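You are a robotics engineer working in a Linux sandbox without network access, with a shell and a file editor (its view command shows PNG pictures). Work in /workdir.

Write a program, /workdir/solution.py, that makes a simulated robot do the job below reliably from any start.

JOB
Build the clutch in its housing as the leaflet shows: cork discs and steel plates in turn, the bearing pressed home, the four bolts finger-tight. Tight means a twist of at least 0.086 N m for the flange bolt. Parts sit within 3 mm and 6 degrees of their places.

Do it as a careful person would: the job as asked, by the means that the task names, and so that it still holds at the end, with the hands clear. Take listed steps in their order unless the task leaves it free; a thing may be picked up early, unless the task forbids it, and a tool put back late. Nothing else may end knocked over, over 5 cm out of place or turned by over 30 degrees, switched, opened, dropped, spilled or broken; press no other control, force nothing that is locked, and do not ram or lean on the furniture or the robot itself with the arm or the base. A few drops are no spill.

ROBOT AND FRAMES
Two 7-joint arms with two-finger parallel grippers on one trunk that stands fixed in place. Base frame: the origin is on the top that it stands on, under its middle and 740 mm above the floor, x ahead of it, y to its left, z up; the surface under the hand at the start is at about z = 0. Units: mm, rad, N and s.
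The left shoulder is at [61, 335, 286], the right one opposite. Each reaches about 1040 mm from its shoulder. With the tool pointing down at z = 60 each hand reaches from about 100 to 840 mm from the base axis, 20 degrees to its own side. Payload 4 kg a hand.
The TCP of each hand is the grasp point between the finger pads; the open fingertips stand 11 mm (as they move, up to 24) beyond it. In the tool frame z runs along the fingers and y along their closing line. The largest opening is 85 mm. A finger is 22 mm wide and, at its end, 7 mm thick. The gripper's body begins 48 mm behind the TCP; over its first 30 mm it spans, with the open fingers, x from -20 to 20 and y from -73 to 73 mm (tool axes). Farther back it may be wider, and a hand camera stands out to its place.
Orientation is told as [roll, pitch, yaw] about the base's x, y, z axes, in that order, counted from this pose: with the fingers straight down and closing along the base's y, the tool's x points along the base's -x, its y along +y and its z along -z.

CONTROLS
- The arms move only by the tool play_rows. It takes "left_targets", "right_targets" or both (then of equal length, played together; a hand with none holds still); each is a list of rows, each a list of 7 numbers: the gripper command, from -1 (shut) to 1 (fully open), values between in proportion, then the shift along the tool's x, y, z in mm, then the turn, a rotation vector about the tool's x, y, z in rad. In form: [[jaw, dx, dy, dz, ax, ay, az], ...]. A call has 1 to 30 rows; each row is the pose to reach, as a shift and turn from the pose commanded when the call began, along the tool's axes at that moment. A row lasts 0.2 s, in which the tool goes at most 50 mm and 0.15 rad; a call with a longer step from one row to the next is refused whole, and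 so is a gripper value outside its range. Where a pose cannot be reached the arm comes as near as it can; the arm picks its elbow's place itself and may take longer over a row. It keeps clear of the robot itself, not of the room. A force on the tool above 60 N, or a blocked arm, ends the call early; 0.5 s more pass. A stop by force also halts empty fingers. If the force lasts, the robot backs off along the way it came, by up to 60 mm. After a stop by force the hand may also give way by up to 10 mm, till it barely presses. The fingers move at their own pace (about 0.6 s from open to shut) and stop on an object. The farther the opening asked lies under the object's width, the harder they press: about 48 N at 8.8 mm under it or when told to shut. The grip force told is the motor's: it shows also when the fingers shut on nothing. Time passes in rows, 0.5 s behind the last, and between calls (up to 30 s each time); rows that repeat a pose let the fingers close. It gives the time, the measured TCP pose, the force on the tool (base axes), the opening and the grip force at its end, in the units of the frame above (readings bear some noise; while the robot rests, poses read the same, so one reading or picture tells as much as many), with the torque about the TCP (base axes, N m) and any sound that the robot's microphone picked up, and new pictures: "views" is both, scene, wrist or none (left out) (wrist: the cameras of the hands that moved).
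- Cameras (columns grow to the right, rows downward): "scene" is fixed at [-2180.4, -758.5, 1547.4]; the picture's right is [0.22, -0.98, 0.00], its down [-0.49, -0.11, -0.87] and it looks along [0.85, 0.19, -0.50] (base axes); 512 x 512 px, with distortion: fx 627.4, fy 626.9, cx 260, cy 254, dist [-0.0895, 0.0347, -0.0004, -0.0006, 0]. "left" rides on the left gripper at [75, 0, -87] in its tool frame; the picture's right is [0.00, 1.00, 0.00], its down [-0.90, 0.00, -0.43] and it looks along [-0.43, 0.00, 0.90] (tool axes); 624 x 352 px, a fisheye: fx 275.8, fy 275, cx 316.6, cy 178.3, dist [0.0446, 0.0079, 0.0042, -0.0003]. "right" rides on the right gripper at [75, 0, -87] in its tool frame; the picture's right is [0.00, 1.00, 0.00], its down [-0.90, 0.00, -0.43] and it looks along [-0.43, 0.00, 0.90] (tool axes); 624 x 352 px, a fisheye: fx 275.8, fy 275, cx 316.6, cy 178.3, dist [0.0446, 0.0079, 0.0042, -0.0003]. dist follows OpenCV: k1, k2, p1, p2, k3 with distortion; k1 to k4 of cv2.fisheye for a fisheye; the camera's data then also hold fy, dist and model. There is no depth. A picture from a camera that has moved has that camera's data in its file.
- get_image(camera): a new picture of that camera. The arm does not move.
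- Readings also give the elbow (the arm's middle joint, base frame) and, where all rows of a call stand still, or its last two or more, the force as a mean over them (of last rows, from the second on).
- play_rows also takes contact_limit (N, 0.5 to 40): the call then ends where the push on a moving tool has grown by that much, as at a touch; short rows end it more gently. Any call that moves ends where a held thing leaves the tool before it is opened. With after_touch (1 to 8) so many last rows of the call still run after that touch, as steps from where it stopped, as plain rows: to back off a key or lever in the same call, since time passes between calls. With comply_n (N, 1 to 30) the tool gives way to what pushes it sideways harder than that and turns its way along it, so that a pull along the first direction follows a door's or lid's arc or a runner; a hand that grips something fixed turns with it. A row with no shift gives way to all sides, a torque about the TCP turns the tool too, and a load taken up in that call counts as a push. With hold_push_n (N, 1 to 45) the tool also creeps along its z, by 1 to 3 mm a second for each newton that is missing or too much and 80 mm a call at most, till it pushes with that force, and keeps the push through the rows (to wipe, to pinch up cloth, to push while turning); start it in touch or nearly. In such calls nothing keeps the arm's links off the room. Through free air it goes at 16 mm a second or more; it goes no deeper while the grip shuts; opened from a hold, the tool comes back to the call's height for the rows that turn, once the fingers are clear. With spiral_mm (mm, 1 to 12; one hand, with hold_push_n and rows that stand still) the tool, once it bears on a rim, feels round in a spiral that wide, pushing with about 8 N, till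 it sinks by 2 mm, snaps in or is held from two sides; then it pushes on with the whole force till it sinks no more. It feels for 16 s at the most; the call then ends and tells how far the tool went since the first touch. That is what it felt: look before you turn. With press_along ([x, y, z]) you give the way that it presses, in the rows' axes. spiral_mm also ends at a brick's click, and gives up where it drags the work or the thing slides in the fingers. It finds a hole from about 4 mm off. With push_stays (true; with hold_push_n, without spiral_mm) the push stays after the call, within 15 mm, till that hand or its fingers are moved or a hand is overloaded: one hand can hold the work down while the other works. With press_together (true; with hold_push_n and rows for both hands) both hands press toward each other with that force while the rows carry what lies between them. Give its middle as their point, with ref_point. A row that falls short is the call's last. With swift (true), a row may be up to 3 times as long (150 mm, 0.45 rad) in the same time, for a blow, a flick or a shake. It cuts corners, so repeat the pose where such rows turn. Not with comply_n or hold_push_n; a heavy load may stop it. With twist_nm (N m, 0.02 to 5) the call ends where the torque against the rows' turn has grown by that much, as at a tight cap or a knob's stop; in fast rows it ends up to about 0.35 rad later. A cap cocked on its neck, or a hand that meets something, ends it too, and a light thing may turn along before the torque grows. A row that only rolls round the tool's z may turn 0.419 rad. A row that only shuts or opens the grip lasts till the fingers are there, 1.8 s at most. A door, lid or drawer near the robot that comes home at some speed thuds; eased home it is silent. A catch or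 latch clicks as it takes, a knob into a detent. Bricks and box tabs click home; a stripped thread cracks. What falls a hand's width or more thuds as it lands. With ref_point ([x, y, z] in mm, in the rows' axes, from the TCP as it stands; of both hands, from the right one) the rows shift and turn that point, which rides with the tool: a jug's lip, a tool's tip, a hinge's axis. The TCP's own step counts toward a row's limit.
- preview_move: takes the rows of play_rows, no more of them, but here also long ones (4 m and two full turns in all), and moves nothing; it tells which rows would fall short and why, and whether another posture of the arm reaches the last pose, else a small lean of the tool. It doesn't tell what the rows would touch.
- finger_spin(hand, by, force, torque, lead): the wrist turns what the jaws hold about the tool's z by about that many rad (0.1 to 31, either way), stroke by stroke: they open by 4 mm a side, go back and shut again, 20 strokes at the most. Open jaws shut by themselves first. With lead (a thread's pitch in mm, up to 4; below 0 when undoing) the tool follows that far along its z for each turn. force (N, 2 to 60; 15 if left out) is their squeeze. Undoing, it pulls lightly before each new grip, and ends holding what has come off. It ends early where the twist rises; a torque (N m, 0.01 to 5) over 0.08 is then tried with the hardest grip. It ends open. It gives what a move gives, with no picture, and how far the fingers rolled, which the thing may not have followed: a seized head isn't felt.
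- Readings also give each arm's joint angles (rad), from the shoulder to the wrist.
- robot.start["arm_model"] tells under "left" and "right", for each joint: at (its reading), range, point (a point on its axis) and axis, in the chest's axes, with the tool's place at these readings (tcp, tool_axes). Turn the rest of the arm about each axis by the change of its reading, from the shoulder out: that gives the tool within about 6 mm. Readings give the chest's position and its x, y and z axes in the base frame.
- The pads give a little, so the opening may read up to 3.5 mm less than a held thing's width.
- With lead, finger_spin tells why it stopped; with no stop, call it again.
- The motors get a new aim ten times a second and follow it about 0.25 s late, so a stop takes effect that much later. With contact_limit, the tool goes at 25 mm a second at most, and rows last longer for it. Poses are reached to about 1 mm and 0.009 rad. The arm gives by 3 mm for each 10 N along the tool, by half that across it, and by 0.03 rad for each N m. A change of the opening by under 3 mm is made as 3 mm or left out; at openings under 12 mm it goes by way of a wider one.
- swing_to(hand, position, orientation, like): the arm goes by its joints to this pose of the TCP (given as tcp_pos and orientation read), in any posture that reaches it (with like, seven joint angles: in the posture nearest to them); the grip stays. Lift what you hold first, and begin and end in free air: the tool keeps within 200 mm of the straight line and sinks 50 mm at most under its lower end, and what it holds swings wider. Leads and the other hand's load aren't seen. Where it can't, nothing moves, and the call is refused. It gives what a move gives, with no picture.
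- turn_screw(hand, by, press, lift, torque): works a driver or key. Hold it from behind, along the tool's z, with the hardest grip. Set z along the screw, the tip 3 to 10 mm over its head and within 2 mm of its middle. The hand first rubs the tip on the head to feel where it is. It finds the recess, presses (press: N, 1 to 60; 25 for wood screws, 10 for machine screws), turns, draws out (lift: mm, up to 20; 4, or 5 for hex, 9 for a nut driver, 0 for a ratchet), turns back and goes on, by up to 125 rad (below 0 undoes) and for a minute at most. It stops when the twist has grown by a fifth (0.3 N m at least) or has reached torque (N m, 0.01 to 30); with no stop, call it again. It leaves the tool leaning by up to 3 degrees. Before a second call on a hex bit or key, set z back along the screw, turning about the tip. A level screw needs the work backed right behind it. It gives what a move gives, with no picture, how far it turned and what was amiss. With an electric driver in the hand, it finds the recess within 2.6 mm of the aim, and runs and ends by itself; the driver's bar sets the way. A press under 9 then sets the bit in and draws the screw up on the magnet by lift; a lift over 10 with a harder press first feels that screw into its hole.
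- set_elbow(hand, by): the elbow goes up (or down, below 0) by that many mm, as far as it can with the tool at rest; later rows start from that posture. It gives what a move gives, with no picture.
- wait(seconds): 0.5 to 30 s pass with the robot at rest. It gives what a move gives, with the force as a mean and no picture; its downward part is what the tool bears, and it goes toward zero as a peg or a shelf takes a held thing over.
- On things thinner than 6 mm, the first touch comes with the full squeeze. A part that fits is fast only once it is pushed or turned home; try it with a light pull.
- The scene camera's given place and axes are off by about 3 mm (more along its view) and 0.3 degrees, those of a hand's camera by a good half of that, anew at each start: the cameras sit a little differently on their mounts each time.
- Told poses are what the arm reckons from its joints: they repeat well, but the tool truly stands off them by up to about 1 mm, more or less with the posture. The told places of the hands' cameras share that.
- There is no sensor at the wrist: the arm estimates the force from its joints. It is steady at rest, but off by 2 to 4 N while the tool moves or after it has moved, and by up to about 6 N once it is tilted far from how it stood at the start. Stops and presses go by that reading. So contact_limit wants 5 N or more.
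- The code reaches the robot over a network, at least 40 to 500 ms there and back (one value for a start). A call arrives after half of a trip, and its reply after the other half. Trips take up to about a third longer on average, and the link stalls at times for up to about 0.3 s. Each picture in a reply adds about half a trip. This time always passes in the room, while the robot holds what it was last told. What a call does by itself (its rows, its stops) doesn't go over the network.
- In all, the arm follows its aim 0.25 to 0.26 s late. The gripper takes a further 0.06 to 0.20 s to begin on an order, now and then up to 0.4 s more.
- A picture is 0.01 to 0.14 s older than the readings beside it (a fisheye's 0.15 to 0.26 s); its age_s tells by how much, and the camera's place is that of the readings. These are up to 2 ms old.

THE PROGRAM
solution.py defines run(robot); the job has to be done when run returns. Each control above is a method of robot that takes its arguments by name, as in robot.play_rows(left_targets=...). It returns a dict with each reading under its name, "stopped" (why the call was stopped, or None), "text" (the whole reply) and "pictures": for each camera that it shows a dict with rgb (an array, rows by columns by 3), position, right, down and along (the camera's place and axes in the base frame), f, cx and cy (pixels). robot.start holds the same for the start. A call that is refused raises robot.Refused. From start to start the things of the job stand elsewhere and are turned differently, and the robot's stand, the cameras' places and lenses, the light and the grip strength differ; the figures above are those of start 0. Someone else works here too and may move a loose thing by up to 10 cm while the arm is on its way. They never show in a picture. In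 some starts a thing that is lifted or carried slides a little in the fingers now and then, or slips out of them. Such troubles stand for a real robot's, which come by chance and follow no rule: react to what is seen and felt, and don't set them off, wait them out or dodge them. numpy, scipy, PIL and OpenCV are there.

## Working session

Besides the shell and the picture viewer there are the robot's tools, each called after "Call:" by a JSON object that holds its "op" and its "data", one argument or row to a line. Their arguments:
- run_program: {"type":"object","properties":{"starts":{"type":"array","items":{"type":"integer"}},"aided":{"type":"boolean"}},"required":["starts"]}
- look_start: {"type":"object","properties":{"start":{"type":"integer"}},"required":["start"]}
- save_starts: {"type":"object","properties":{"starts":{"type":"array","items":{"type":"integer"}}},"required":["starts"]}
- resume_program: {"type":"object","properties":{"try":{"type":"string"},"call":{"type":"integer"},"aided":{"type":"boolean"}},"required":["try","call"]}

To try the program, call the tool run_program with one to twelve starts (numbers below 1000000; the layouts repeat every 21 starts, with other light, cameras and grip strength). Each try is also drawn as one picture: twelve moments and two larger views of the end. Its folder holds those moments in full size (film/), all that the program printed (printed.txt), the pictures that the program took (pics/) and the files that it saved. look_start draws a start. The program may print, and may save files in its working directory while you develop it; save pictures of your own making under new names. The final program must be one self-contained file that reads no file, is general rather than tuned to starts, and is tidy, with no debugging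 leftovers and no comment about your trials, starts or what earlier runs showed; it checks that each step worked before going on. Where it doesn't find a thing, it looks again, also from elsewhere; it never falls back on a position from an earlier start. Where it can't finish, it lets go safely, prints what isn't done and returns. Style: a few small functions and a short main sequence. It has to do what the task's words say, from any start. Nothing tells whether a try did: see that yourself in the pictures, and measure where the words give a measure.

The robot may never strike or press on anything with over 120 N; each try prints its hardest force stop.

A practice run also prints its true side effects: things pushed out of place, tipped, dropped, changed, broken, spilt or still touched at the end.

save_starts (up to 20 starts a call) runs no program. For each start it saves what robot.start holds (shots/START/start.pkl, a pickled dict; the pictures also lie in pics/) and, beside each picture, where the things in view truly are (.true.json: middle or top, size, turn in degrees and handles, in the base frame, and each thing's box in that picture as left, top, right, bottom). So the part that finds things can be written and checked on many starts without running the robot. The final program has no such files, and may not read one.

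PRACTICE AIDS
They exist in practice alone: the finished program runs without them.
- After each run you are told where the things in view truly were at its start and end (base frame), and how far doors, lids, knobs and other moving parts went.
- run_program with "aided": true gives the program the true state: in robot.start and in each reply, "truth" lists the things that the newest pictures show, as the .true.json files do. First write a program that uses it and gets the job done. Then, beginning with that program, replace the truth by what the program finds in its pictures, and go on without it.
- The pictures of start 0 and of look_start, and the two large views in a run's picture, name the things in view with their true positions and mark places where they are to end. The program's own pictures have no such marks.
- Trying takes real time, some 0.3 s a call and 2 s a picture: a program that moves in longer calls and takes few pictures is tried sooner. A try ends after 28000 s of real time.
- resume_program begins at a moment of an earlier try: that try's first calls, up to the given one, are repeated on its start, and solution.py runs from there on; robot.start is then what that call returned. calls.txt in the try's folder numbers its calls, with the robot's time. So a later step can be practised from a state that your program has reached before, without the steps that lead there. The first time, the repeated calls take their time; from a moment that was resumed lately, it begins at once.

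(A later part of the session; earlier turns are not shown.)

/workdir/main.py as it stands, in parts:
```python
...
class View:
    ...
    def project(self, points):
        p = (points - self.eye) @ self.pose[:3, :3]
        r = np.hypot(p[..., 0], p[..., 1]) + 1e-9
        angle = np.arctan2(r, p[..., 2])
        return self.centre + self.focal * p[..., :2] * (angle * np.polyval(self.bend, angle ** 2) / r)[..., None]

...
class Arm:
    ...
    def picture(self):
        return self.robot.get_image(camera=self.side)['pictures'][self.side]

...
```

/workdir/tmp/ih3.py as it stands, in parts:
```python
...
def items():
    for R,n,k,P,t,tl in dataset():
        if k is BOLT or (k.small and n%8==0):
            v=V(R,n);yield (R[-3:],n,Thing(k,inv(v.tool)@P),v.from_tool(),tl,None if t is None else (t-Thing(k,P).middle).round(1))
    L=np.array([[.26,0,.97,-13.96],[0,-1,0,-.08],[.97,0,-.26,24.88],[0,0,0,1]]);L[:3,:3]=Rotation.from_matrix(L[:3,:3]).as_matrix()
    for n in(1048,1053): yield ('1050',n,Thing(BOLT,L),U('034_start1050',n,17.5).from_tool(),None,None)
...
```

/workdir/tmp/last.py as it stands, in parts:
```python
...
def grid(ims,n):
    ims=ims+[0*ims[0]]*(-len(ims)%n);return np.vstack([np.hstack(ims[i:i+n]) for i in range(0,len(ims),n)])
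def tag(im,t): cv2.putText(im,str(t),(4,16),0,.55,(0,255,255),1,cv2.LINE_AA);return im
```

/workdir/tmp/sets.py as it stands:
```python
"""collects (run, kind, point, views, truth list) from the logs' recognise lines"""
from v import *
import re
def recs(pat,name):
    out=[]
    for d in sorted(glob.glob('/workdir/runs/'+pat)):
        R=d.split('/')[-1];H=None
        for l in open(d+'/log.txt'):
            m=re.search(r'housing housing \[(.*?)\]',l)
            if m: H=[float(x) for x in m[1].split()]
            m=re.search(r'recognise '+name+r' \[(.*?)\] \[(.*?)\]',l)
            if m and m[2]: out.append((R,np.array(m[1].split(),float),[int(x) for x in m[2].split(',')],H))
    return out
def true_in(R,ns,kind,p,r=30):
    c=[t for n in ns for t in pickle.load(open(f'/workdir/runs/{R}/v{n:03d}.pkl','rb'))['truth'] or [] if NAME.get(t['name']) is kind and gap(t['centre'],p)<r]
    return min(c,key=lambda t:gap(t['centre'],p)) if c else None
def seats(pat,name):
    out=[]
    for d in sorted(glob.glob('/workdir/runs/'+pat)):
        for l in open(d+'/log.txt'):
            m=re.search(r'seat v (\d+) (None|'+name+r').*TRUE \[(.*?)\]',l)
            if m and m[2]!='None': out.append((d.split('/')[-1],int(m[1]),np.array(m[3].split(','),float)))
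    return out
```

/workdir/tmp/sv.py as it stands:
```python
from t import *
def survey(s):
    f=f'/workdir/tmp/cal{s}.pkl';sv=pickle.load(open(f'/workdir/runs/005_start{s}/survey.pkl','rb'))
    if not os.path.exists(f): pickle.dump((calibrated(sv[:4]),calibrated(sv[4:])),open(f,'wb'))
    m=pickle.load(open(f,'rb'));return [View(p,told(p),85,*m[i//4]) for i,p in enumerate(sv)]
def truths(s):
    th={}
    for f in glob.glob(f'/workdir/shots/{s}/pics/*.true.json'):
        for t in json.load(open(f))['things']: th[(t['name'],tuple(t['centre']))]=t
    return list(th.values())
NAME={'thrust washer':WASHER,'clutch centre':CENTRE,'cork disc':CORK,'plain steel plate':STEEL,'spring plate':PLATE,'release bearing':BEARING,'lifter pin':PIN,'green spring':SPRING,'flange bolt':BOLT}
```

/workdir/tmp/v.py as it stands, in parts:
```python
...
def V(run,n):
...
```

View /workdir/runs/036_start379/film.png

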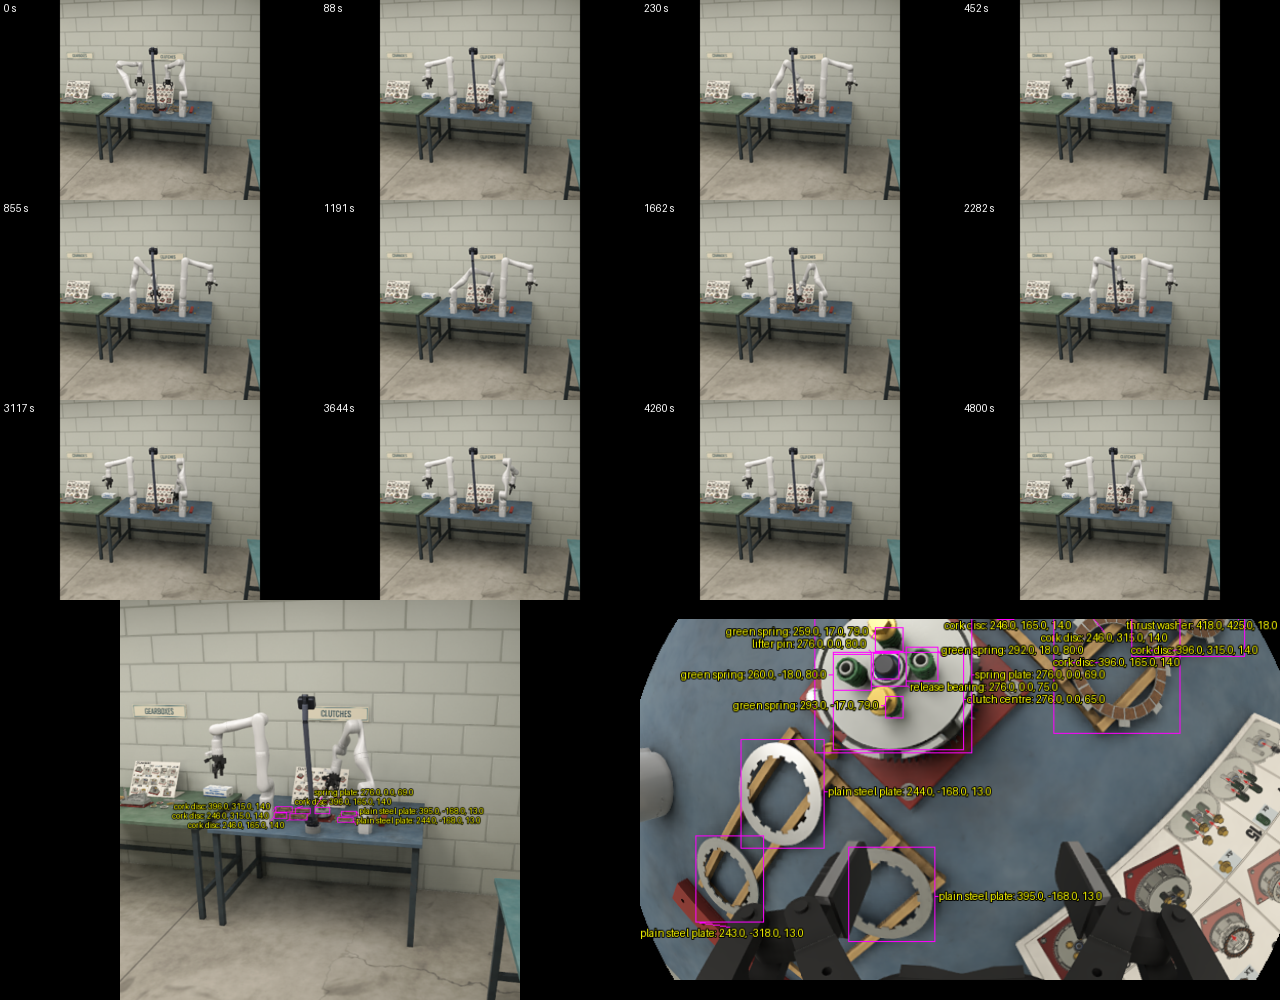

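```bash
cd /workdir; cat > tmp/q.py <<'E'
import pickle,glob,sys
seen={}
for f in sorted(glob.glob(f'runs/{sys.argv[1]}/v*.pkl'))[int(sys.argv[2]):]:
    d=pickle.load(open(f,'rb'))
    for x in d['truth'] or []:
        if 'bolt' in x['name']:
            seen.setdefault((tuple(x['centre']),x.get('tilt')),[]).append(f[-7:-4])
for k,v in seen.items(): print(k,len(v),v[:8])
E
python3 tmp/q.py 036_start379 258; ./lg '036_start379' 1750 2390 'recognise|seat v.*bolt|HOME|tighten' 40
```

```text
((258.0, -88.0, 7.0), 63) 41 ['259', '260', '261', '262', '263', '264', '265', '266']
((258.0, 17.0, 89.0), 0) 40 ['262', '263', '264', '265', '266', '267', '268', '271']
((294.0, -17.0, 89.0), 0) 9 ['262', '263', '264', '265', '266', '267', '271', '272']
((74.0, 276.0, 10.0), 106) 118 ['262', '263', '264', '265', '266', '267', '271', '272']
((306.0, -425.0, 10.0), 0) 40 ['277', '278', '302', '303', '304', '307', '308', '309']
[1784] NOT HOME
[1796] recognise bolt [253. -8. 70.] [194, 195, 196] None 18.6s
[1831] recognise bolt [414. 438. 19.] [197, 198, 199] None 9.8s
[1854] recognise bolt [410. 412. 19.] [200, 201, 202] None 13.8s
[1905] recognise bolt [174. -482. 19.] [203, 204, 205] bolt [166. -483.1 10.2] lean 106.4 yaw -174.4 s0.75 TRUE [166.0, -483.0, 10.0] yaw 5.0 tilt 107 5.8s
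[1989] seat v 210 bolt [258.5 17.4 94.8] lean 0.4 yaw 90.3 s0.84 0.2s
[1989] HOME
[1989] === tighten
[2258] tighten done
[2330] recognise bolt [78. 276. 19.] [] None 0.0s
[2352] recognise bolt [136. 96. 19.] [226, 227, 228] bolt [131.3 91.9 7.5] lean 62.5 yaw 91.4 s0.76 TRUE [259.0, 18.0, 89.0] yaw 160.0 tilt 0 5.0s
```

```bash
cd /workdir; cat tmp/v.py; cat tmp/last.py; grep -n "def recognise" -A62 main.py; grep -n "def find" -A40 main.py
```

```text
from sv import *
def V(run,n):
    d=pickle.load(open(f'/workdir/runs/{run}/v{n:03d}.pkl','rb'));p=dict(d['pic']);p['rgb']=cv2.imdecode(p['png'],1)
    op=d['optics']
    if op is None:
        for f in sorted(glob.glob(f'/workdir/runs/{run}/v*.pkl'))[::-1]:
            e=pickle.load(open(f,'rb'))
            if e['side']==d['side'] and e['optics'] is not None: op=e['optics'];break
    if op is None:
        es=[pickle.load(open(f,'rb')) for f in sorted(glob.glob(f'/workdir/runs/{run}/v*.pkl'))[:12]]
        op=calibrated([{**e['pic'],'rgb':cv2.imdecode(e['pic']['png'],1)} for e in es if e['side']==d['side']])
    v=View(p,d['tool'],d['opening'],*op);v.truth=d['truth'];v.side=d['side'];v.joints=d['joints'];v.optics=op;return v
RUNS=['016_start20']+[f'017_start{s}' for s in (0,1,3,4,5,7,9,11,14,16,17,18)]
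KIND={k.name:k for k in NAME.values()}
class NoRobot:
    start=pickle.load(open('/workdir/shots/0/start.pkl','rb'))
def world(R):
    b=Bench(NoRobot());b.views=[V(R,i) for i in range(1,13)];f=f'/workdir/tmp/w_{R}.pkl'
    if not os.path.exists(f):
        top,l,h=bench_and_leaflet(b.views,CELLS);b.leaflet,b.leaflet_half=l,h;top&=b.room(CELLS.reshape(-1,3)+30*UP,b.arms[0]).reshape(top.shape)>0
        b.top=top;b.look_at=lambda p:[V(R,13),V(R,14)];H=b.locate_housing();pickle.dump((top,l,h,H.pose),open(f,'wb'))
    b.top,b.leaflet,b.leaflet_half,H=pickle.load(open(f,'rb'));b.housing=Thing(HOUSING,H);b.wall=CELLS[b.top][:,0].max()-5
    looks,tr=pickle.load(open(f'/workdir/runs/{R}/looks.pkl','rb'));return b,looks,tr
def nearest_true(tr,kind,p):
    c=[t for t in tr if NAME.get(t['name']) is kind and gap(t['centre'],p)<25]
    return min(c,key=lambda t:gap(t['centre'],p)) if c else None
import sys,glob,json,cv2,numpy as np,os
def pics(run):
    fs=glob.glob(f'/workdir/runs/{run}/pics/*.png');return sorted((int(os.path.basename(f).split('_')[0]),f) for f in fs if 'scene' not in f)
def crop(f,pt,half=70,size=300):
    j=json.load(open(f[:-4]+'.json'));im=cv2.imread(f)
    R=np.array([j['right'],j['down'],j['along']]);p=R@(np.array(pt)-j['position']);r=np.hypot(*p[:2]);a=np.arctan2(r,p[2])
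    k=j['dist'];a=a*(1+k[0]*a**2+k[1]*a**4+k[2]*a**6+k[3]*a**8);u=np.array([j['cx'],j['cy']])+np.array([j['f'],j['fy']])*p[:2]*a/r
    h=half*j['f']/np.linalg.norm(p)
    M=np.array([[size/2/h,0,size/2-u[0]*size/2/h],[0,size/2/h,size/2-u[1]*size/2/h]])
    return cv2.warpAffine(im,M,(size,size),flags=cv2.INTER_CUBIC)
def grid(ims,n):
    ims=ims+[0*ims[0]]*(-len(ims)%n);return np.vstack([np.hstack(ims[i:i+n]) for i in range(0,len(ims),n)])
def tag(im,t): cv2.putText(im,str(t),(4,16),0,.55,(0,255,255),1,cv2.LINE_AA);return im
1096:    def recognise(self, kind, point, views, reach=130):
1097-        """The loose part of this kind that the views show near the point, or None."""
1098-        others = [thing for thing in self.things if thing is not self.loose.get(kind)]
1099-        for face in self.sightings(kind, point, views, reach, others) if len(views) > 1 else ():
1100-            if gap(face[:3, 3], point) < reach and self.on_top(face[:3, 3]):
1101-                thing = measure(kind, face, views, others)
1102-                if convincing(thing, views, others) and all(thing.apart_from(other) for other in others):
1103-                    return thing
1104-        return None
1105-
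1106-    def find(self, kind):
1107-        """A loose part of this kind, measured from near by; and the views that show it."""
1108-        for sweep in (*SWEEPS, None):
1109-            leads = self.likely_places(kind)
1110-            while leads:
1111-                point = leads.pop(0)
1112-                views = self.look_at(point)
1113-                thing = self.recognise(kind, point, views)
1114-                if thing and gap(thing.middle, point) > 35:
1115-                    views = self.look_at(thing.middle)
1116-                    thing = self.recognise(kind, thing.middle, views)
1117-                if thing:
1118-                    leads.insert(0, thing.middle)
1119-                    if kind in (CENTRE, PLATE):
1120-                        self.loose[kind] = thing
1121-                    return thing, views
1122-            if sweep:
1123-                self.survey(sweep)
1124-        raise Trouble(f'the {kind.name} was not found')
1125-
1126-    def free_spots(self, radius):
1127-        """Bare places on the bench with room round them, those that both arms reach well first."""
1128-        taken = sum(view.read(view.colours, CELLS) > 1 for view in self.views) > 1
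1129-        room = CELL * cv2.distanceTransform((self.top & ~taken).astype(np.uint8), cv2.DIST_L2, 5)
1130-        for point, size in self.put_aside:
1131-            room = np.minimum(room, gap(CELLS, point) - size)
1132-        bases = np.array([gap(CELLS, SHOULDER * (1, arm.sign, 1)) for arm in self.arms])
1133-        cost = ((300 - bases.min(0)).clip(0) + (bases.max(0) - 640).clip(0)
1134-                + 3 * (radius + 60 - room).clip(0) + 1e4 * (room < radius + 25))
1135-        found = []
1136-        while len(found) < 6 and cost.min() < 1e4:
1137-            found.append(CELLS.reshape(-1, 3)[cost.argmin()])
1138-            cost[gap(CELLS, found[-1]) < 150] = 1e4
1139-        return found
1140-
1141-
1142-# ---------------------------------------------------------------- choosing a grasp
1143-
1144-RELEASE = 4.5   # by how much the fingers open to let go
1145-
1146-
1147-@dataclass
1148-class Grasp:
1149-    tool: np.ndarray   # in the part's frame
1150-    width: float
1151-    cost: float
1152-
1153-
1154-@dataclass
1155-class Plan:
1156-    cost: float
1157-    arm: Arm
1158-    grasp: Grasp
451:    def find_edges(self, edges, reach):
452-        """For each edge point, how many pixels off the picture's edge lies, and how strong that is."""
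453-        pixels, normal = self.across(edges)
454-        steps = np.arange(-reach - 1.5, reach + 1.51, 0.5)
455-        at = (pixels[:, None] + steps[:, None] * normal[:, None]).T[::-1]
456-        profile = np.array([ndimage.map_coordinates(self.rgb[..., k], at, order=1, mode='nearest') for k in range(3)]).T
457-        slope = norm(profile[:, 4:] - profile[:, :-4], axis=-1)
458-        before, here, after, steps = slope[:, :-2], slope[:, 1:-1], slope[:, 2:], steps[3:-3]
459-        peaks = np.where((here >= before) & (here >= after), np.sqrt(here) * np.exp(-0.5 * (steps / reach) ** 2), 0)
460-        best = np.arange(len(edges)), peaks.argmax(1)
461-        between = (after - before)[best] / (2 * (2 * here - before - after)[best] + 1e-6)
462-        return steps[best[1]] + 0.5 * np.clip(between, -1, 1), np.where(peaks[best] > 0, here[best], 0)
463-
464-    def pull(self, edges, reach, about):
465-        """Rows (Jacobian | offset | weight) for the step about a point that lays the edges on the picture's."""
466-        points = edges[:, :3]
467-        pixels, normal = self.across(edges)
468-        offset, strength = self.find_edges(edges, reach)
469-        slope = np.stack([((self.project(points + d) - pixels) * normal).sum(1) for d in np.eye(3) * 0.01], 1) * 100
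470-        return np.c_[slope, np.cross(points - about, slope), offset, np.clip(strength / 20 - 0.3, 0, 1) ** 2]
471-
472-
473-def robust_step(rows, reach, off, give):
474-    """The step that best meets the pulls, while off + step stays within about give."""
475-    slopes, offset, weight = rows[:, :6], rows[:, 6], rows[:, 7]
476-    step, stiffness = np.zeros(6), np.array(give, float) ** -2
477-    for _ in range(5):
478-        trusted = slopes.T * weight / (1 + ((offset - slopes @ step) / (0.3 * reach)) ** 2)
479-        step = np.linalg.solve(trusted @ slopes + np.diag(stiffness), trusted @ offset - off * stiffness)
480-    return step
481-
482-
483-def fit_together(things, views, others, give, reaches=(4, 3, 2, 1.5, 1.5)):
484-    """The motion that lays the things' edges on the views', and the share of them that then lie there."""
485-    step, about = np.zeros(6), things[0].middle
486-    for reach in (*reaches, None):
487-        there = [Thing(thing.kind, motion(step, about) @ thing.pose) for thing in things]
488-        edges = [np.vstack([view.edges_of(thing, [*there, *others]) for thing in there]) for view in views]
489-        if reach:
490-            rows = np.vstack([view.pull(seen, reach, about + step[:3]) for view, seen in zip(views, edges)])
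491-            step = step + robust_step(rows, reach, step, give)
--
1106:    def find(self, kind):
1107-        """A loose part of this kind, measured from near by; and the views that show it."""
1108-        for sweep in (*SWEEPS, None):
1109-            leads = self.likely_places(kind)
1110-            while leads:
1111-                point = leads.pop(0)
1112-                views = self.look_at(point)
1113-                thing = self.recognise(kind, point, views)
1114-                if thing and gap(thing.middle, point) > 35:
1115-                    views = self.look_at(thing.middle)
1116-                    thing = self.recognise(kind, thing.middle, views)
1117-                if thing:
1118-                    leads.insert(0, thing.middle)
1119-                    if kind in (CENTRE, PLATE):
1120-                        self.loose[kind] = thing
1121-                    return thing, views
1122-            if sweep:
1123-                self.survey(sweep)
1124-        raise Trouble(f'the {kind.name} was not found')
1125-
1126-    def free_spots(self, radius):
1127-        """Bare places on the bench with room round them, those that both arms reach well first."""
1128-        taken = sum(view.read(view.colours, CELLS) > 1 for view in self.views) > 1
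1129-        room = CELL * cv2.distanceTransform((self.top & ~taken).astype(np.uint8), cv2.DIST_L2, 5)
1130-        for point, size in self.put_aside:
1131-            room = np.minimum(room, gap(CELLS, point) - size)
1132-        bases = np.array([gap(CELLS, SHOULDER * (1, arm.sign, 1)) for arm in self.arms])
1133-        cost = ((300 - bases.min(0)).clip(0) + (bases.max(0) - 640).clip(0)
1134-                + 3 * (radius + 60 - room).clip(0) + 1e4 * (room < radius + 25))
1135-        found = []
1136-        while len(found) < 6 and cost.min() < 1e4:
1137-            found.append(CELLS.reshape(-1, 3)[cost.argmin()])
1138-            cost[gap(CELLS, found[-1]) < 150] = 1e4
1139-        return found
1140-
1141-
1142-# ---------------------------------------------------------------- choosing a grasp
1143-
1144-RELEASE = 4.5   # by how much the fingers open to let go
1145-
1146-
```

```bash
cd /workdir/tmp; cat > q2.py <<'E'
from v import *
from last import grid,tag
R='036_start379';ims=[]
for n in (259,260,261,280,281,282):
    v=V(R,n);u=v.project(np.array([[258.,-88,7]]))[0];im=np.clip(v.picture['rgb'],0,255).astype(np.uint8)[...,::-1]
    A=np.array([[5,0,200-5*u[0]],[0,5,200-5*u[1]]]);ims.append(tag(cv2.warpAffine(np.ascontiguousarray(im),A,(400,400),flags=cv2.INTER_CUBIC),n))
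cv2.imwrite('a.png',grid(ims,3))
E
python3 q2.py; cd ..; grep -n "def convincing" -B2 -A22 main.py; grep -n "def sightings" -A28 main.py; grep -n "def measure" -A32 main.py; grep -n "def apart_from" -A12 main.py
```

```text
688-
689-
690:def convincing(thing, views, others):
691-    """Whether both the edges and the colours speak for the thing."""
692-    colours = likeness(thing, views, others)
693-    return thing.score > 0.4 and colours > 0.45 and thing.score + colours > 1.12
694-
695-
696-def clutter(views, thing):
697-    """A function that tells up to what height other things may stand at points, by the colours there."""
698-    images, own = [], np.vstack([thing.body, moved(thing.pose, thing.kind.edges[:, :3])])
699-    for view in views:
700-        heights = np.array([colour[0] for colour in COLOURS.values()] + [26], np.float32)[view.colours]
701-        for pixel, radius in zip(view.project(own), 2.8 * view.focal[0] / norm(own - view.eye, axis=1)):
702-            cv2.circle(heights, (round(pixel[0]), round(pixel[1])), round(radius), BARE, -1)
703-        images.append(cv2.dilate(cv2.erode(heights, np.ones((4, 4))), np.ones((6, 6))))
704-    on_rack = thing.kind is STEEL and abs(thing.pose[2, 3] - RAILS) < 2
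705-    rack = inv(thing.pose @ turn(z=wood_bearing(thing, views, 0) if on_rack else 0))
706-
707-    def heights_at(points):
708-        heights = np.min([view.read(image, points) for view, image in zip(views, images)], 0)
709-        return np.where(on_rack and (heights == RAILS) & (abs(moved(rack, points)[..., 0]) < 22), CROSSBARS, heights)
710-
711-    return heights_at
712-
1083:    def sightings(self, kind, point, views, reach, others):
1084-        """Rough poses of such a part's face near the point: by its colour, and near the housing by its rims too."""
1085-        steps = np.arange(-reach - kind.radius, reach + kind.radius, CELL)
1086-        cells = lattice(point[0] + steps, point[1] + steps, [0])[:, :, 0]
1087-        high = self.on_clutch(point)
1088-        if kind.small or not high:
1089-            found = spots(kind, views, cells, kind.face[2] + np.arange(-4, 97 if high else 21, 4))[:8 if high else 4]
1090-            for _, spot in sorted(found, key=lambda found: gap(found[1], point) / 200 - found[0]):
1091-                if high or all(gap(spot, other.middle) > 45 for other in others):
1092-                    yield shift(*spot)
1093-        if not kind.small and gap(point, self.housing.middle) < 170:
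1094-            yield from by_rims(kind, point, views)
1095-
1096-    def recognise(self, kind, point, views, reach=130):
1097-        """The loose part of this kind that the views show near the point, or None."""
1098-        others = [thing for thing in self.things if thing is not self.loose.get(kind)]
1099-        for face in self.sightings(kind, point, views, reach, others) if len(views) > 1 else ():
1100-            if gap(face[:3, 3], point) < reach and self.on_top(face[:3, 3]):
1101-                thing = measure(kind, face, views, others)
1102-                if convincing(thing, views, others) and all(thing.apart_from(other) for other in others):
1103-                    return thing
1104-        return None
1105-
1106-    def find(self, kind):
1107-        """A loose part of this kind, measured from near by; and the views that show it."""
1108-        for sweep in (*SWEEPS, None):
1109-            leads = self.likely_places(kind)
1110-            while leads:
1111-                point = leads.pop(0)
623:def measure(kind, face, views, others):
624-    """The part whose coloured face has roughly this pose, fitted to the views."""
625-    offsets = lattice(*[np.arange(-2.4, 2.5, 1.2)] * 2, np.arange(-6, 6.1, 1.5)).reshape(-1, 3)
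626-    poses = [face @ axes @ shift(z=-kind.face[2]) for axes in orientations(kind)]
627-    guesses = best_guesses(kind, poses, offsets, views)
628-    reaches = (2, 1.5, 1.5) if kind.small else (4, 3, 2, 1.5, 1.5)
629-    free = [fit(guess, views, others, (3, 3, 3, 0.1, 0.1, 0.1), reaches) for guess in guesses[:5]]
630-    rested = []
631-    for rest in kind.rests:
632-        starts = [thing for thing in free if abs(lean(thing.pose) - lean(rest)) < 0.3][:3]
633-        starts += [guess for guess in guesses if abs(lean(guess.pose) - lean(rest)) < 0.15][:2]
634-        rested += [at_rest(thing, rest, views, others) for thing in starts]
635-
636-    def worth(thing):
637-        plausible = (thing in rested) * (1 + kind.small * (thing.body[:, 2].min() < 1))
638-        return merit(thing, views, others) + (0.3 if kind.small else 0.12) * plausible
639-
640-    thing = max(rested + [thing for thing in free if thing.body[:, 2].min() > -1] or free, key=worth)
641-    if kind.small and thing not in rested:
642-        toward = np.arctan2(thing.pose[1, 2], thing.pose[0, 2])
643-        thing.pose = shift(*thing.pose[:3, 3]) @ leaning(toward, lean(thing.pose))
644-    if kind is WASHER:
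645-        thing.pose = thing.pose @ turn(z=wood_bearing(thing, views, -8) - pi / 2)
646-    return thing
647-
648-
649-def in_fingers(load, view):
650-    """A large held part, fitted to a view in the tool's frame: as it was taken, unless it has plainly slid."""
651-    edges, guesses = view.edges_of(load), []
652-    offsets = lattice(np.arange(-6, 6.1), [0], np.arange(-3, 8.1)).reshape(-1, 3)
653-    for pitch, yaw in product(np.linspace(-0.3, 0.3, 11), np.linspace(-0.09, 0.09, 5)):
654-        change = motion(np.array([0, 0, 0, 0, pitch, yaw]), (tip(view.opening) - 3) * UP)
655-        matches = view.match(placed(change, edges), offsets)
279:    def apart_from(self, other):
280-        offset = (self.middle - other.middle) * (1, 1, 0.2 if self.kind.small else 1)
281-        twins = self.kind is other.kind and norm(offset) < (8 if self.kind.small else 4)
282-        return not twins and (other.distance(self.body) < -1).mean() < 0.15
283-
284-    @property
285-    def middle(self):
286-        return moved(self.pose, (0, 0, self.kind.height / 2))
287-
288-    @property
289-    def body(self):
290-        return moved(self.pose, self.kind.body)
291-
```

View /workdir/tmp/a.png

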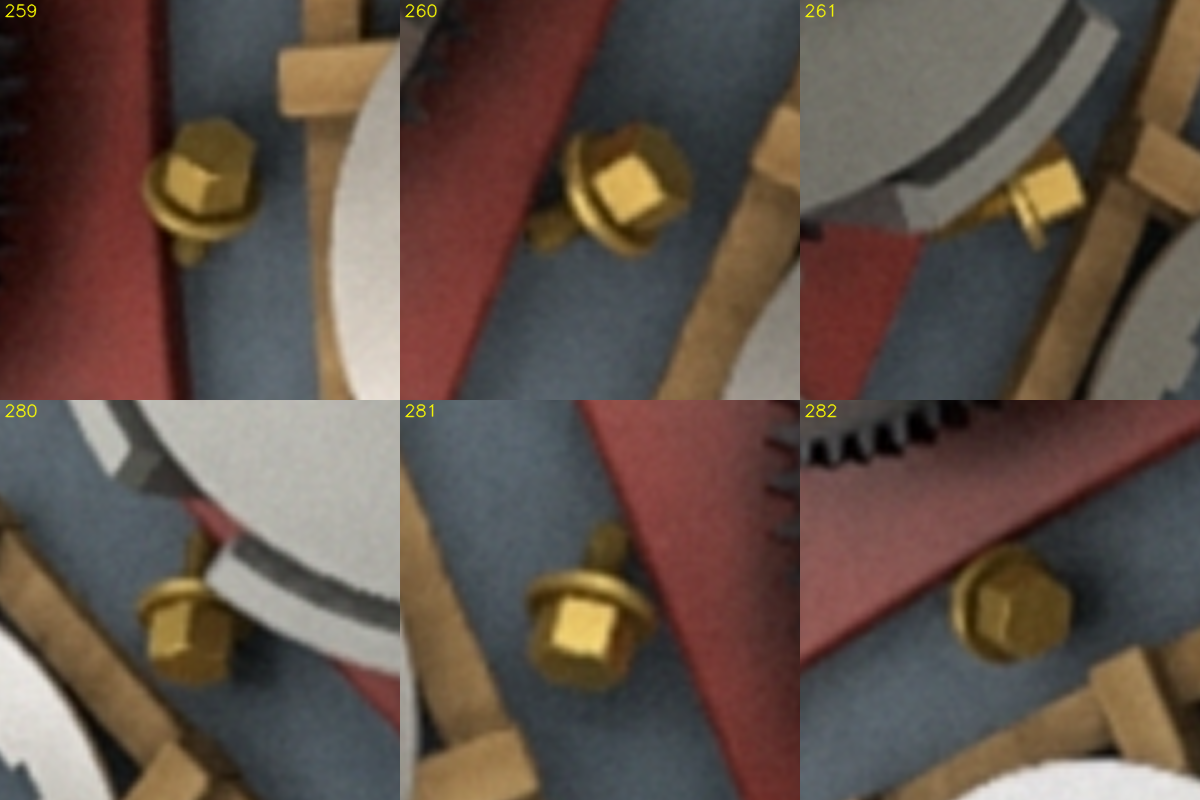

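```bash
cd /workdir/tmp; cat sv.py | head -30; cat dbg.py | head -40; cd ..; ./lg '036_start379' 0 200 'housing' 5; grep -n "^HOUSING" -B3 -A10 main.py; grep -n "def on_top" -A8 main.py
```

```text
from t import *
def survey(s):
    f=f'/workdir/tmp/cal{s}.pkl';sv=pickle.load(open(f'/workdir/runs/005_start{s}/survey.pkl','rb'))
    if not os.path.exists(f): pickle.dump((calibrated(sv[:4]),calibrated(sv[4:])),open(f,'wb'))
    m=pickle.load(open(f,'rb'));return [View(p,told(p),85,*m[i//4]) for i,p in enumerate(sv)]
def truths(s):
    th={}
    for f in glob.glob(f'/workdir/shots/{s}/pics/*.true.json'):
        for t in json.load(open(f))['things']: th[(t['name'],tuple(t['centre']))]=t
    return list(th.values())
NAME={'thrust washer':WASHER,'clutch centre':CENTRE,'cork disc':CORK,'plain steel plate':STEEL,'spring plate':PLATE,'release bearing':BEARING,'lifter pin':PIN,'green spring':SPRING,'flange bolt':BOLT}
from sets import *
def bench_of(R):
    b=Bench(NoRobot());f=f'/workdir/tmp/w_{R}.pkl';b.views=[V(R,i) for i in range(1,13)]
    if not os.path.exists(f):
        top,l,h=bench_and_leaflet(b.views,CELLS);b.leaflet,b.leaflet_half=l,h;top&=b.room(CELLS.reshape(-1,3)+30*UP,b.arms[0]).reshape(top.shape)>0
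        m=[re.search(r'housing housing \[(.*?)\]',x) for x in open(f'/workdir/runs/{R}/log.txt')];H=[float(x) for x in next(x for x in m if x)[1].split()]
        pickle.dump((top,l,h,shift(H[0],H[1],H[2]-34)),open(f,'wb'))
    b.top,b.leaflet,b.leaflet_half,H=pickle.load(open(f,'rb'));b.housing=Thing(HOUSING,H);b.wall=CELLS[b.top][:,0].max()-10;return b
def heightmap(t,vs,z,half=70):
    h=clutter(vs,t);c=lattice(t.middle[0]+np.arange(half,-half,-.5),t.middle[1]+np.arange(half,-half,-.5),[z])[:,:,0]
    im=cv2.applyColorMap(np.clip((h(c)+2)*9,0,255).astype('u1'),cv2.COLORMAP_JET)[...,::-1].copy();return im
def why(b,t,vs):
    from collections import Counter
    C=Counter();heights=clutter(vs,t);turns=np.array([t.pose@turn(z=a) for a in around(t.kind.folds or 16)]);others=[o for o in b.things if o is not t]
    for g,arm in product(grasps(t.kind),b.arms):
        for cost,pose,j in by_ease(b,arm,turns,g):
            tool=pose@g.tool;o=g.width+7;shape=np.vstack([arm.shape(tool,j,o),arm.shape(tool,None,g.width)]);low=shape[shape[:,2]<28]
            passed=np.vstack([moved(inv(shift(z=l)@tool),t.body) for l in (0,4,8,14)])
            C[arm.side,g.width,'body' if not b.is_clear(shape,arm,others) else 'clutter' if not (heights(low[:,:3])<low[:,2]-low[:,3]-.3).all() else 'self' if finger_distance(passed,o).min()<=.5 else 'ok' if b.over(arm,tool) else 'over']+=1
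    return dict(C)
[78] housing housing [275.9 0.4 34.2] lean 0.0 yaw 90.8 s0.69
215-POSTS = [(24 * cos(a), 24 * sin(a)) for a in radians([45, 225, 135, 315])]
216-WALL = radians(np.linspace(9, 36, 6))
217-
218:HOUSING = Kind(
219-    'housing', 'red', (68, 79, 8),
220-    [(56, 61.5, 34, 68), (0, 66, 0, 34), (0, 8, 34, 62), (0, 94, 0, 8)]
221-    + [(0, 22, 0, 8, *at) for at in product((-66, 66), repeat=2)],
222-    [repeated(8, arc(61.5, 68, WALL), arc(57.5, 68, WALL)), repeated(4, line((80, -78, 8), (80, 78, 8), 18))], folds=4)
223-WASHER = Kind(
224-    'thrust washer', 'gold', (12, 19, 4), [(11, 20, 0, 4)], [arc(r, z) for r in (11.1, 19.9) for z in (0.1, 3.9)],
225-    [Grip(shift(z=2), 40, (3.5, 2))])
226-CENTRE = Kind(
227-    'clutch centre', 'steel', (0, 54, 5),
228-    [(8, 54, 0, 4.5), (33, 37, 0, 27), (8, 15, 0, 23)] + [(3, 5, 0, 54, *at) for at in POSTS],
1062:    def on_top(self, point):
1063-        row, column = np.clip(np.rint((point - CELLS[0, 0])[:2] / CELL), 0, np.array(self.top.shape) - 1).astype(int)
1064-        return self.top[row, column]
1065-
1066-    def on_clutch(self, point):
1067-        return gap(point, self.housing.middle) < 115 and point[2] > 33
1068-
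1069-    def expect(self, thing):
1070-        """Makes the thing's place the first at which its kind is looked for."""
```

```bash
cd /workdir; sed -n 120,345p main.py; grep -n "def edges_of" -A32 main.py
```

```text
def line(start, end, count):
    start, end = np.array(start, float), np.array(end, float)
    points = start + (np.arange(count)[:, None] + 0.5) / count * (end - start)
    return np.c_[points, np.tile(unit(end - start), (count, 1))]


def placed(pose, edges):
    return np.c_[moved(pose, edges[:, :3]), edges[:, 3:] @ pose[:3, :3].T]


def repeated(count, *edges):
    """The edges, repeated evenly round the z axis."""
    return np.vstack([placed(turn(z=a), np.vstack(edges)) for a in around(count)])


@dataclass
class Grip:
    """A place where the pads can take a part."""
    frame: np.ndarray    # between the pads, with y along their closing line
    width: float
    depths: tuple        # how far the fingertips may reach past it, by preference
    cost: float = 0
    pitches: tuple = tuple(range(-165, 181, 15))   # how the tool may lean about that line, in degrees
    offsets: tuple = (0, 4, -4, 8.5, -8.5)         # how far from the pads' middle it may lie


@dataclass(eq=False)
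class Kind:
    """A kind of part, standing on its origin the way it is built in."""
    name: str
    colour: str
    face: tuple          # the ring that shows its colour from above: inner radius, outer radius, height
    tubes: list          # its body: inner radius, outer radius, bottom, top, and x, y where off the axis
    edges: list          # points on its sharp edges, with tangents
    grips: list = ()
    folds: int = 0       # how many ways round it fits; 0 for any
    sides: list = ()     # the tubes whose walls make its outline
    rests: tuple = ((0, 0),)   # how it lies still: its lean, and its roll about its own axis, in degrees

    def __post_init__(self):
        self.tubes = np.array([tuple(tube) + (0, 0)[:6 - len(tube)] for tube in self.tubes], float)
        self.edges = np.vstack(self.edges)
        self.rests = [turn(y=by) @ turn(z=roll) for by, roll in radians(self.rests)]
        self.radius, self.height = self.tubes[:, 1].max(), self.tubes[:, 3].max()
        self.small = self.radius < 12
        self.by_outline = bool(self.sides) and self.colour != 'black'   # told by the outline of its colour alone
        self.colours = [self.colour] + ['wood'] * (self.colour in ('gold', 'cork'))
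        self.body = np.vstack([arc(r, z, around(int(r * 2) + 6), at)[:, :3]
                               for inner, outer, bottom, top, *at in self.tubes
                               for r, z in block((inner, bottom, 0), (outer, top, 0), 3.5)[::2, :2]])
        self.grips = [*self.grips, *(self.by_ends(rest) for rest in self.rests if 1 < lean(rest) < 2)]

    def by_ends(self, rest):
        """The grip on both ends of the part as it lies so."""
        body = moved(rest, self.body)
        ends = np.array([body[abs(body[:, 0] - x) < 0.3].mean(0) for x in (body[:, 0].min(), body[:, 0].max())])
        return Grip(inv(rest) @ shift(*ends.mean(0)) @ turn(z=pi / 2), np.ptp(body[:, 0]), (4.5, 3), 1)

    def distance(self, points):
        """About how far points in the part's frame lie outside it; below 0 inside."""
        inner, outer, bottom, top, x, y = self.tubes.T
        r = np.hypot(points[..., :1] - x, points[..., 1:2] - y)
        z = points[..., 2:]
        radial = np.maximum(r - outer, np.where(inner > 0, inner - r, -outer))
        return np.maximum(radial, np.maximum(z - top, bottom - z)).min(-1)

    def outline(self, eye):
        """The edges, and the walls' outlines as seen from eye in the part's frame."""
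        walls = [self.edges]
        for _, radius, bottom, top, _, _ in self.tubes[list(self.sides)]:
            spread = np.arccos(radius / max(np.hypot(*eye[:2]), radius))
            for a in np.arctan2(eye[1], eye[0]) + np.array([-spread, spread] if spread else []):
                at = radius * cos(a), radius * sin(a)
                walls.append(line((*at, bottom + 1), (*at, top - 1), int(min(8, (top - bottom) / 1.6))))
        return np.vstack(walls)

    def resting(self, axes, point):
        """The pose with these axes in which the part stands on the level of the point, its middle over it."""
        return shift(*point) @ shift(*-moved(axes, (0, 0, self.height / 2))[:2],
                                     -moved(axes, self.body)[:, 2].min()) @ axes


def by_wall(angle, radius, z, width):
    """Grips on a ring's wall, with the camera on either side; both corners of a pad reach past the ring."""
    return [Grip(turn(z=angle) @ shift(radius, 0, z) @ turn(z=side), width,
                 z + 11 * abs(np.tan(radians(pitch))) + np.array([3.5, 2]), 0.03 * abs(pitch), (pitch,), (0,))
            for side, pitch in product((pi / 2, -pi / 2), range(-18, 19, 6))]


def by_corner(angle, radius, z, width):
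    """Grips with one corner of each pad, which alone catch a thin ring that lies on something flat."""
    return [Grip(turn(z=angle) @ shift(radius, 0, z) @ turn(z=side), width, (z - 0.7,), 1.5, (25 * sign,), (9 * sign,))
            for side, sign in product((pi / 2, -pi / 2), (1, -1))]


POSTS = [(24 * cos(a), 24 * sin(a)) for a in radians([45, 225, 135, 315])]
WALL = radians(np.linspace(9, 36, 6))

HOUSING = Kind(
    'housing', 'red', (68, 79, 8),
    [(56, 61.5, 34, 68), (0, 66, 0, 34), (0, 8, 34, 62), (0, 94, 0, 8)]
    + [(0, 22, 0, 8, *at) for at in product((-66, 66), repeat=2)],
    [repeated(8, arc(61.5, 68, WALL), arc(57.5, 68, WALL)), repeated(4, line((80, -78, 8), (80, 78, 8), 18))], folds=4)
WASHER = Kind(
    'thrust washer', 'gold', (12, 19, 4), [(11, 20, 0, 4)], [arc(r, z) for r in (11.1, 19.9) for z in (0.1, 3.9)],
    [Grip(shift(z=2), 40, (3.5, 2))])
CENTRE = Kind(
    'clutch centre', 'steel', (0, 54, 5),
    [(8, 54, 0, 4.5), (33, 37, 0, 27), (8, 15, 0, 23)] + [(3, 5, 0, 54, *at) for at in POSTS],
    [arc(53.6, 4.5), arc(32.7, 27), arc(36.8, 27), arc(15, 23)] + [arc(3, 54, at=at) for at in POSTS],
    [Grip(turn(z=pi / 4) @ shift(z=44), 58, (10, 7))], folds=4)
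CORK = Kind(
    'cork disc', 'cork', (44, 54, 3), [(43.5, 55, 0, 3)],
    [arc(43.5, 3), repeated(8, arc(55, 3, radians(np.linspace(10, 35, 5))), line((61, -5, 2.5), (61, 5, 2.5), 3),
                            line((56, 6, 2.5), (60.5, 6, 2.5), 2), line((56, -6, 2.5), (60.5, -6, 2.5), 2))],
    by_wall(0, 51.5, 1.5, 19) + by_wall(0.34, 48.7, 1.5, 13) + by_wall(-0.34, 48.7, 1.5, 13)
    + by_corner(pi / 8, 49.2, 1.5, 12), folds=8)
STEEL = Kind(
    'steel plate', 'steel', (41, 53, 2), [(37.5, 54, 0, 2)],
    [arc(54, 2), repeated(16, arc(41, 2, radians([-2, 2])), arc(37.5, 2, radians([8.5, 14])),
                          line((38.5, 3.6, 2), (40, 3.6, 2), 1), line((38.5, -3.6, 2), (40, -3.6, 2), 1))],
    by_wall(0, 45, 1, 18) + by_corner(pi / 16, 45.7, 1, 17), folds=16)
PLATE = Kind(
    'spring plate', 'steel', (0, 54, 8), [(6, 55, 0, 8), (11, 14.5, 8, 18)],
    [arc(55, 8), arc(14.5, 18), arc(12, 18)] + [arc(5.35, 8, at=at) for at in POSTS],
    [Grip(shift(z=13), 29, (3.5, 2.5))], folds=4)
BEARING = Kind(
    'bearing', 'blue', (6, 10, 9), [(0, 11, 0, 9)], [arc(9.6, 9, around(28)), arc(6.3, 9), arc(10.9, 0.5)],
    [Grip(shift(z=7), 22, (3.5, 2.5))])
PIN = Kind(
    'lifter pin', 'black', (0, 6, 11), [(0, 6.8, 8, 17), (0, 3.8, 1, 8), (0, 2.8, 0, 1)],
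    [arc(6.7, 16.9), arc(6.7, 8), arc(3.75, 1), arc(2.8, 0)],
    [Grip(shift(z=12.5), 13.6, (3.5, 2.5))], sides=[0, 1], rests=((0, 0), (68, 0), (90, 0), (180, 0)))
SPRING = Kind(
    'spring', 'green', (0, 8, 12), [(0, 8.4, 0, 24)], [arc(8.4, 0.3), arc(8.4, 23.7)],
    [Grip(shift(z=19), 16.8, (7, 5))], sides=[0], rests=((0, 0), (90, 0)))
BOLT = Kind(
    'flange bolt', 'gold', (0, 7, 15), [(0, 9.5, 14, 15.8), (0, 2.9, 1.3, 14), (0, 6, 15.8, 23.8), (0, 1.9, 0, 1.3)],
    [arc(9.4, 14.1, around(28)), arc(9.4, 15.6, around(28)), arc(1.9, 0.1, around(10)), arc(2.85, 1.4, around(10)),
     repeated(6, line((-3.46, 6, 23.8), (3.46, 6, 23.8), 3), line((6.9, 0, 17), (6.9, 0, 23.3), 3))],
    [Grip(shift(z=19.8), 12, (2.5, 1.8), 0.8)]
    + [Grip(shift(z=14.9) @ turn(z=roll), 19, (5, 3.5)) for roll in (0, pi / 6)],
    folds=6, sides=[1], rests=((106.4, 0), (112, 30), (62.5, 0), (180, 0)))


@dataclass(eq=False)
class Thing:
    kind: Kind
    pose: np.ndarray
    score: float = 0.0

    def distance(self, points):
        return self.kind.distance(moved(inv(self.pose), points))

    def meets(self, shape):
        """Whether it meets any of these balls (x, y, z, radius)."""
        near = shape[norm(shape[:, :3] - self.middle, axis=1) - shape[:, 3] < self.kind.radius + self.kind.height / 2]
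        return len(near) > 0 and (self.distance(near[:, :3]) < near[:, 3]).any()

    def apart_from(self, other):
        offset = (self.middle - other.middle) * (1, 1, 0.2 if self.kind.small else 1)
        twins = self.kind is other.kind and norm(offset) < (8 if self.kind.small else 4)
        return not twins and (other.distance(self.body) < -1).mean() < 0.15

    @property
    def middle(self):
        return moved(self.pose, (0, 0, self.kind.height / 2))

    @property
    def body(self):
        return moved(self.pose, self.kind.body)


# ---------------------------------------------------------------- pictures

MOUNT = shift(75, 0, -87.3) @ turn(y=-radians(25.5)) @ turn(z=pi / 2)
PAD_EDGES = np.vstack([edge for s in (1, -1) for edge in (
    line((11, s * 49.4, -25), (11, s * 49.4, -1), 8), line((11, s * 44.2, -25), (11, s * 44.2, 7), 8),
    line((11, s * 44.5, -25.8), (11, s * 48.2, -25.8), 4), line((11, s * 42.8, 8.1), (11, s * 44.2, 8.1), 3),
    line((-11, s * 42.8, -13), (-11, s * 42.8, 8), 8), line((-7, s * 42.55, 11.3), (7, s * 42.55, 11.3), 6))])
# Blocks that make a finger: half its width, its thickness, and from where to where behind its tip.
FINGER = ((11, 7, 0, 38), (7.5, 10.5, 6.5, 10), (7.5, 13, 10, 38), (15, 19, 38, 46), (19, 34, 46, 95))
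BARE = -2
# For each colour: how high things of that colour stand, and its shades. A shade is the logarithms of
# red / green, blue / green and green, each taken against the bench's.
COLOURS = {'bench': (BARE, (0, 0, -0.3)), 'shadow': (BARE, (0, 0, -1.1)),
           'steel': (18, (0.15, -0.13, 0.35)), 'black': (17, (0.13, -0.08, -0.7)),
           'cork': (15, (0.36, -0.3, 0)), 'wood': (12, (0.36, -0.5, 0.3)), 'gold': (20, (0.36, -0.76, 0)),
           'green': (25, (-0.24, -0.42, -0.4)), 'red': (21, (0.9, -0.15, -0.5)),
           'blue': (10, (-0.08, 0.17, -0.3), (0.09, 0.05, 0.5))}
DOT, DISC = (cv2.getStructuringElement(cv2.MORPH_ELLIPSE, (size, size)) for size in (5, 11))


def tip(opening):
    """How far the fingertips stand beyond the TCP."""
    return np.sqrt(57.0 ** 2 - (opening / 2 - 5.6) ** 2) - 32.6


def finger_distance(points, opening):
    """About how far points in the tool's frame lie outside the fingers."""
    x, y, behind = np.abs(points[..., 0]), np.abs(points[..., 1]) - opening / 2, tip(opening) - points[..., 2]
    return np.min([np.max([x - half, y - thick, -y, start - behind], 0) for half, thick, start, _ in FINGER], 0)


class View:
    """A hand camera's picture, with where the camera and the fingers were."""

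    def __init__(self, picture, tool, opening, mount, bench):
        self.picture, self.tool, self.opening, self.mount, self.bench = picture, tool, opening, mount, bench
        self.pose = tool @ mount
        self.eye = self.pose[:3, 3]
        self.focal = np.array([picture['f'], picture['fy']])
        self.centre = np.array([picture['cx'], picture['cy']])
        self.bend = np.r_[np.array(picture['dist'])[::-1], 1]
        self.rgb = cv2.GaussianBlur(np.asarray(picture['rgb'], np.float32), (0, 0), 0.6)
        self.size = np.array(self.rgb.shape[1::-1])
        self.masks, self.contrasts = {}, {}

    def from_tool(self):
        """The same view in the tool's frame."""
        return View(self.picture, np.eye(4), self.opening, self.mount, self.bench)

    def project(self, points):
        p = (points - self.eye) @ self.pose[:3, :3]
        r = np.hypot(p[..., 0], p[..., 1]) + 1e-9
        angle = np.arctan2(r, p[..., 2])
421:    def edges_of(self, thing, others=()):
422-        """The thing's edges that the view shows."""
423-        edges = placed(thing.pose, thing.kind.outline(moved(inv(thing.pose), self.eye)))
424-        if thing.kind.by_outline:
425-            behind = edges[:, None, :3] + np.r_[1:28:0.7][:, None] * unit(edges[:, :3] - self.eye)[:, None]
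426-            edges = edges[thing.distance(behind).min(1) > -0.35]
427-        return edges[self.sees(edges[:, :3], {thing, *others})]
428-
429-    def across(self, edges):
430-        """The edge points' pixels, and the directions across the edges there."""
431-        pixels = self.project(edges[:, :3])
432-        along = unit(self.project(edges[:, :3] + 0.05 * edges[:, 3:]) - pixels)
433-        return pixels, along[:, ::-1] * (-1, 1)
434-
435-    def directions(self, edges):
436-        """Which of the eight directions runs across each edge."""
437-        normal = self.across(edges)[1]
438-        return np.rint(np.arctan2(normal[:, 1], normal[:, 0]) * 8 / pi).astype(int) % 8
439-
440-    def match(self, edges, offsets, kind=None):
441-        """For each offset of the edges, how well they then lie on the picture's."""
442-        rows, columns = self.nearest(self.project(edges[:, :3] + offsets[:, None]))
443-        return self.contrast(kind)[self.directions(edges), rows, columns].sum(1) / max(len(edges), 15)
444-
445-    def ridges(self, points):
446-        """For eight directions, how plainly an edge runs across that direction at each point."""
447-        sharp = np.clip(self.contrast(None) - np.roll(self.contrast(None), 4, 0), 0, 4) * ~self.blind
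448-        rows, columns = self.nearest(self.project(points))
449-        return np.array([cv2.dilate(np.uint8(8 * image), np.ones((3, 3)))[rows, columns] for image in sharp])
450-
451-    def find_edges(self, edges, reach):
452-        """For each edge point, how many pixels off the picture's edge lies, and how strong that is."""
453-        pixels, normal = self.across(edges)
```

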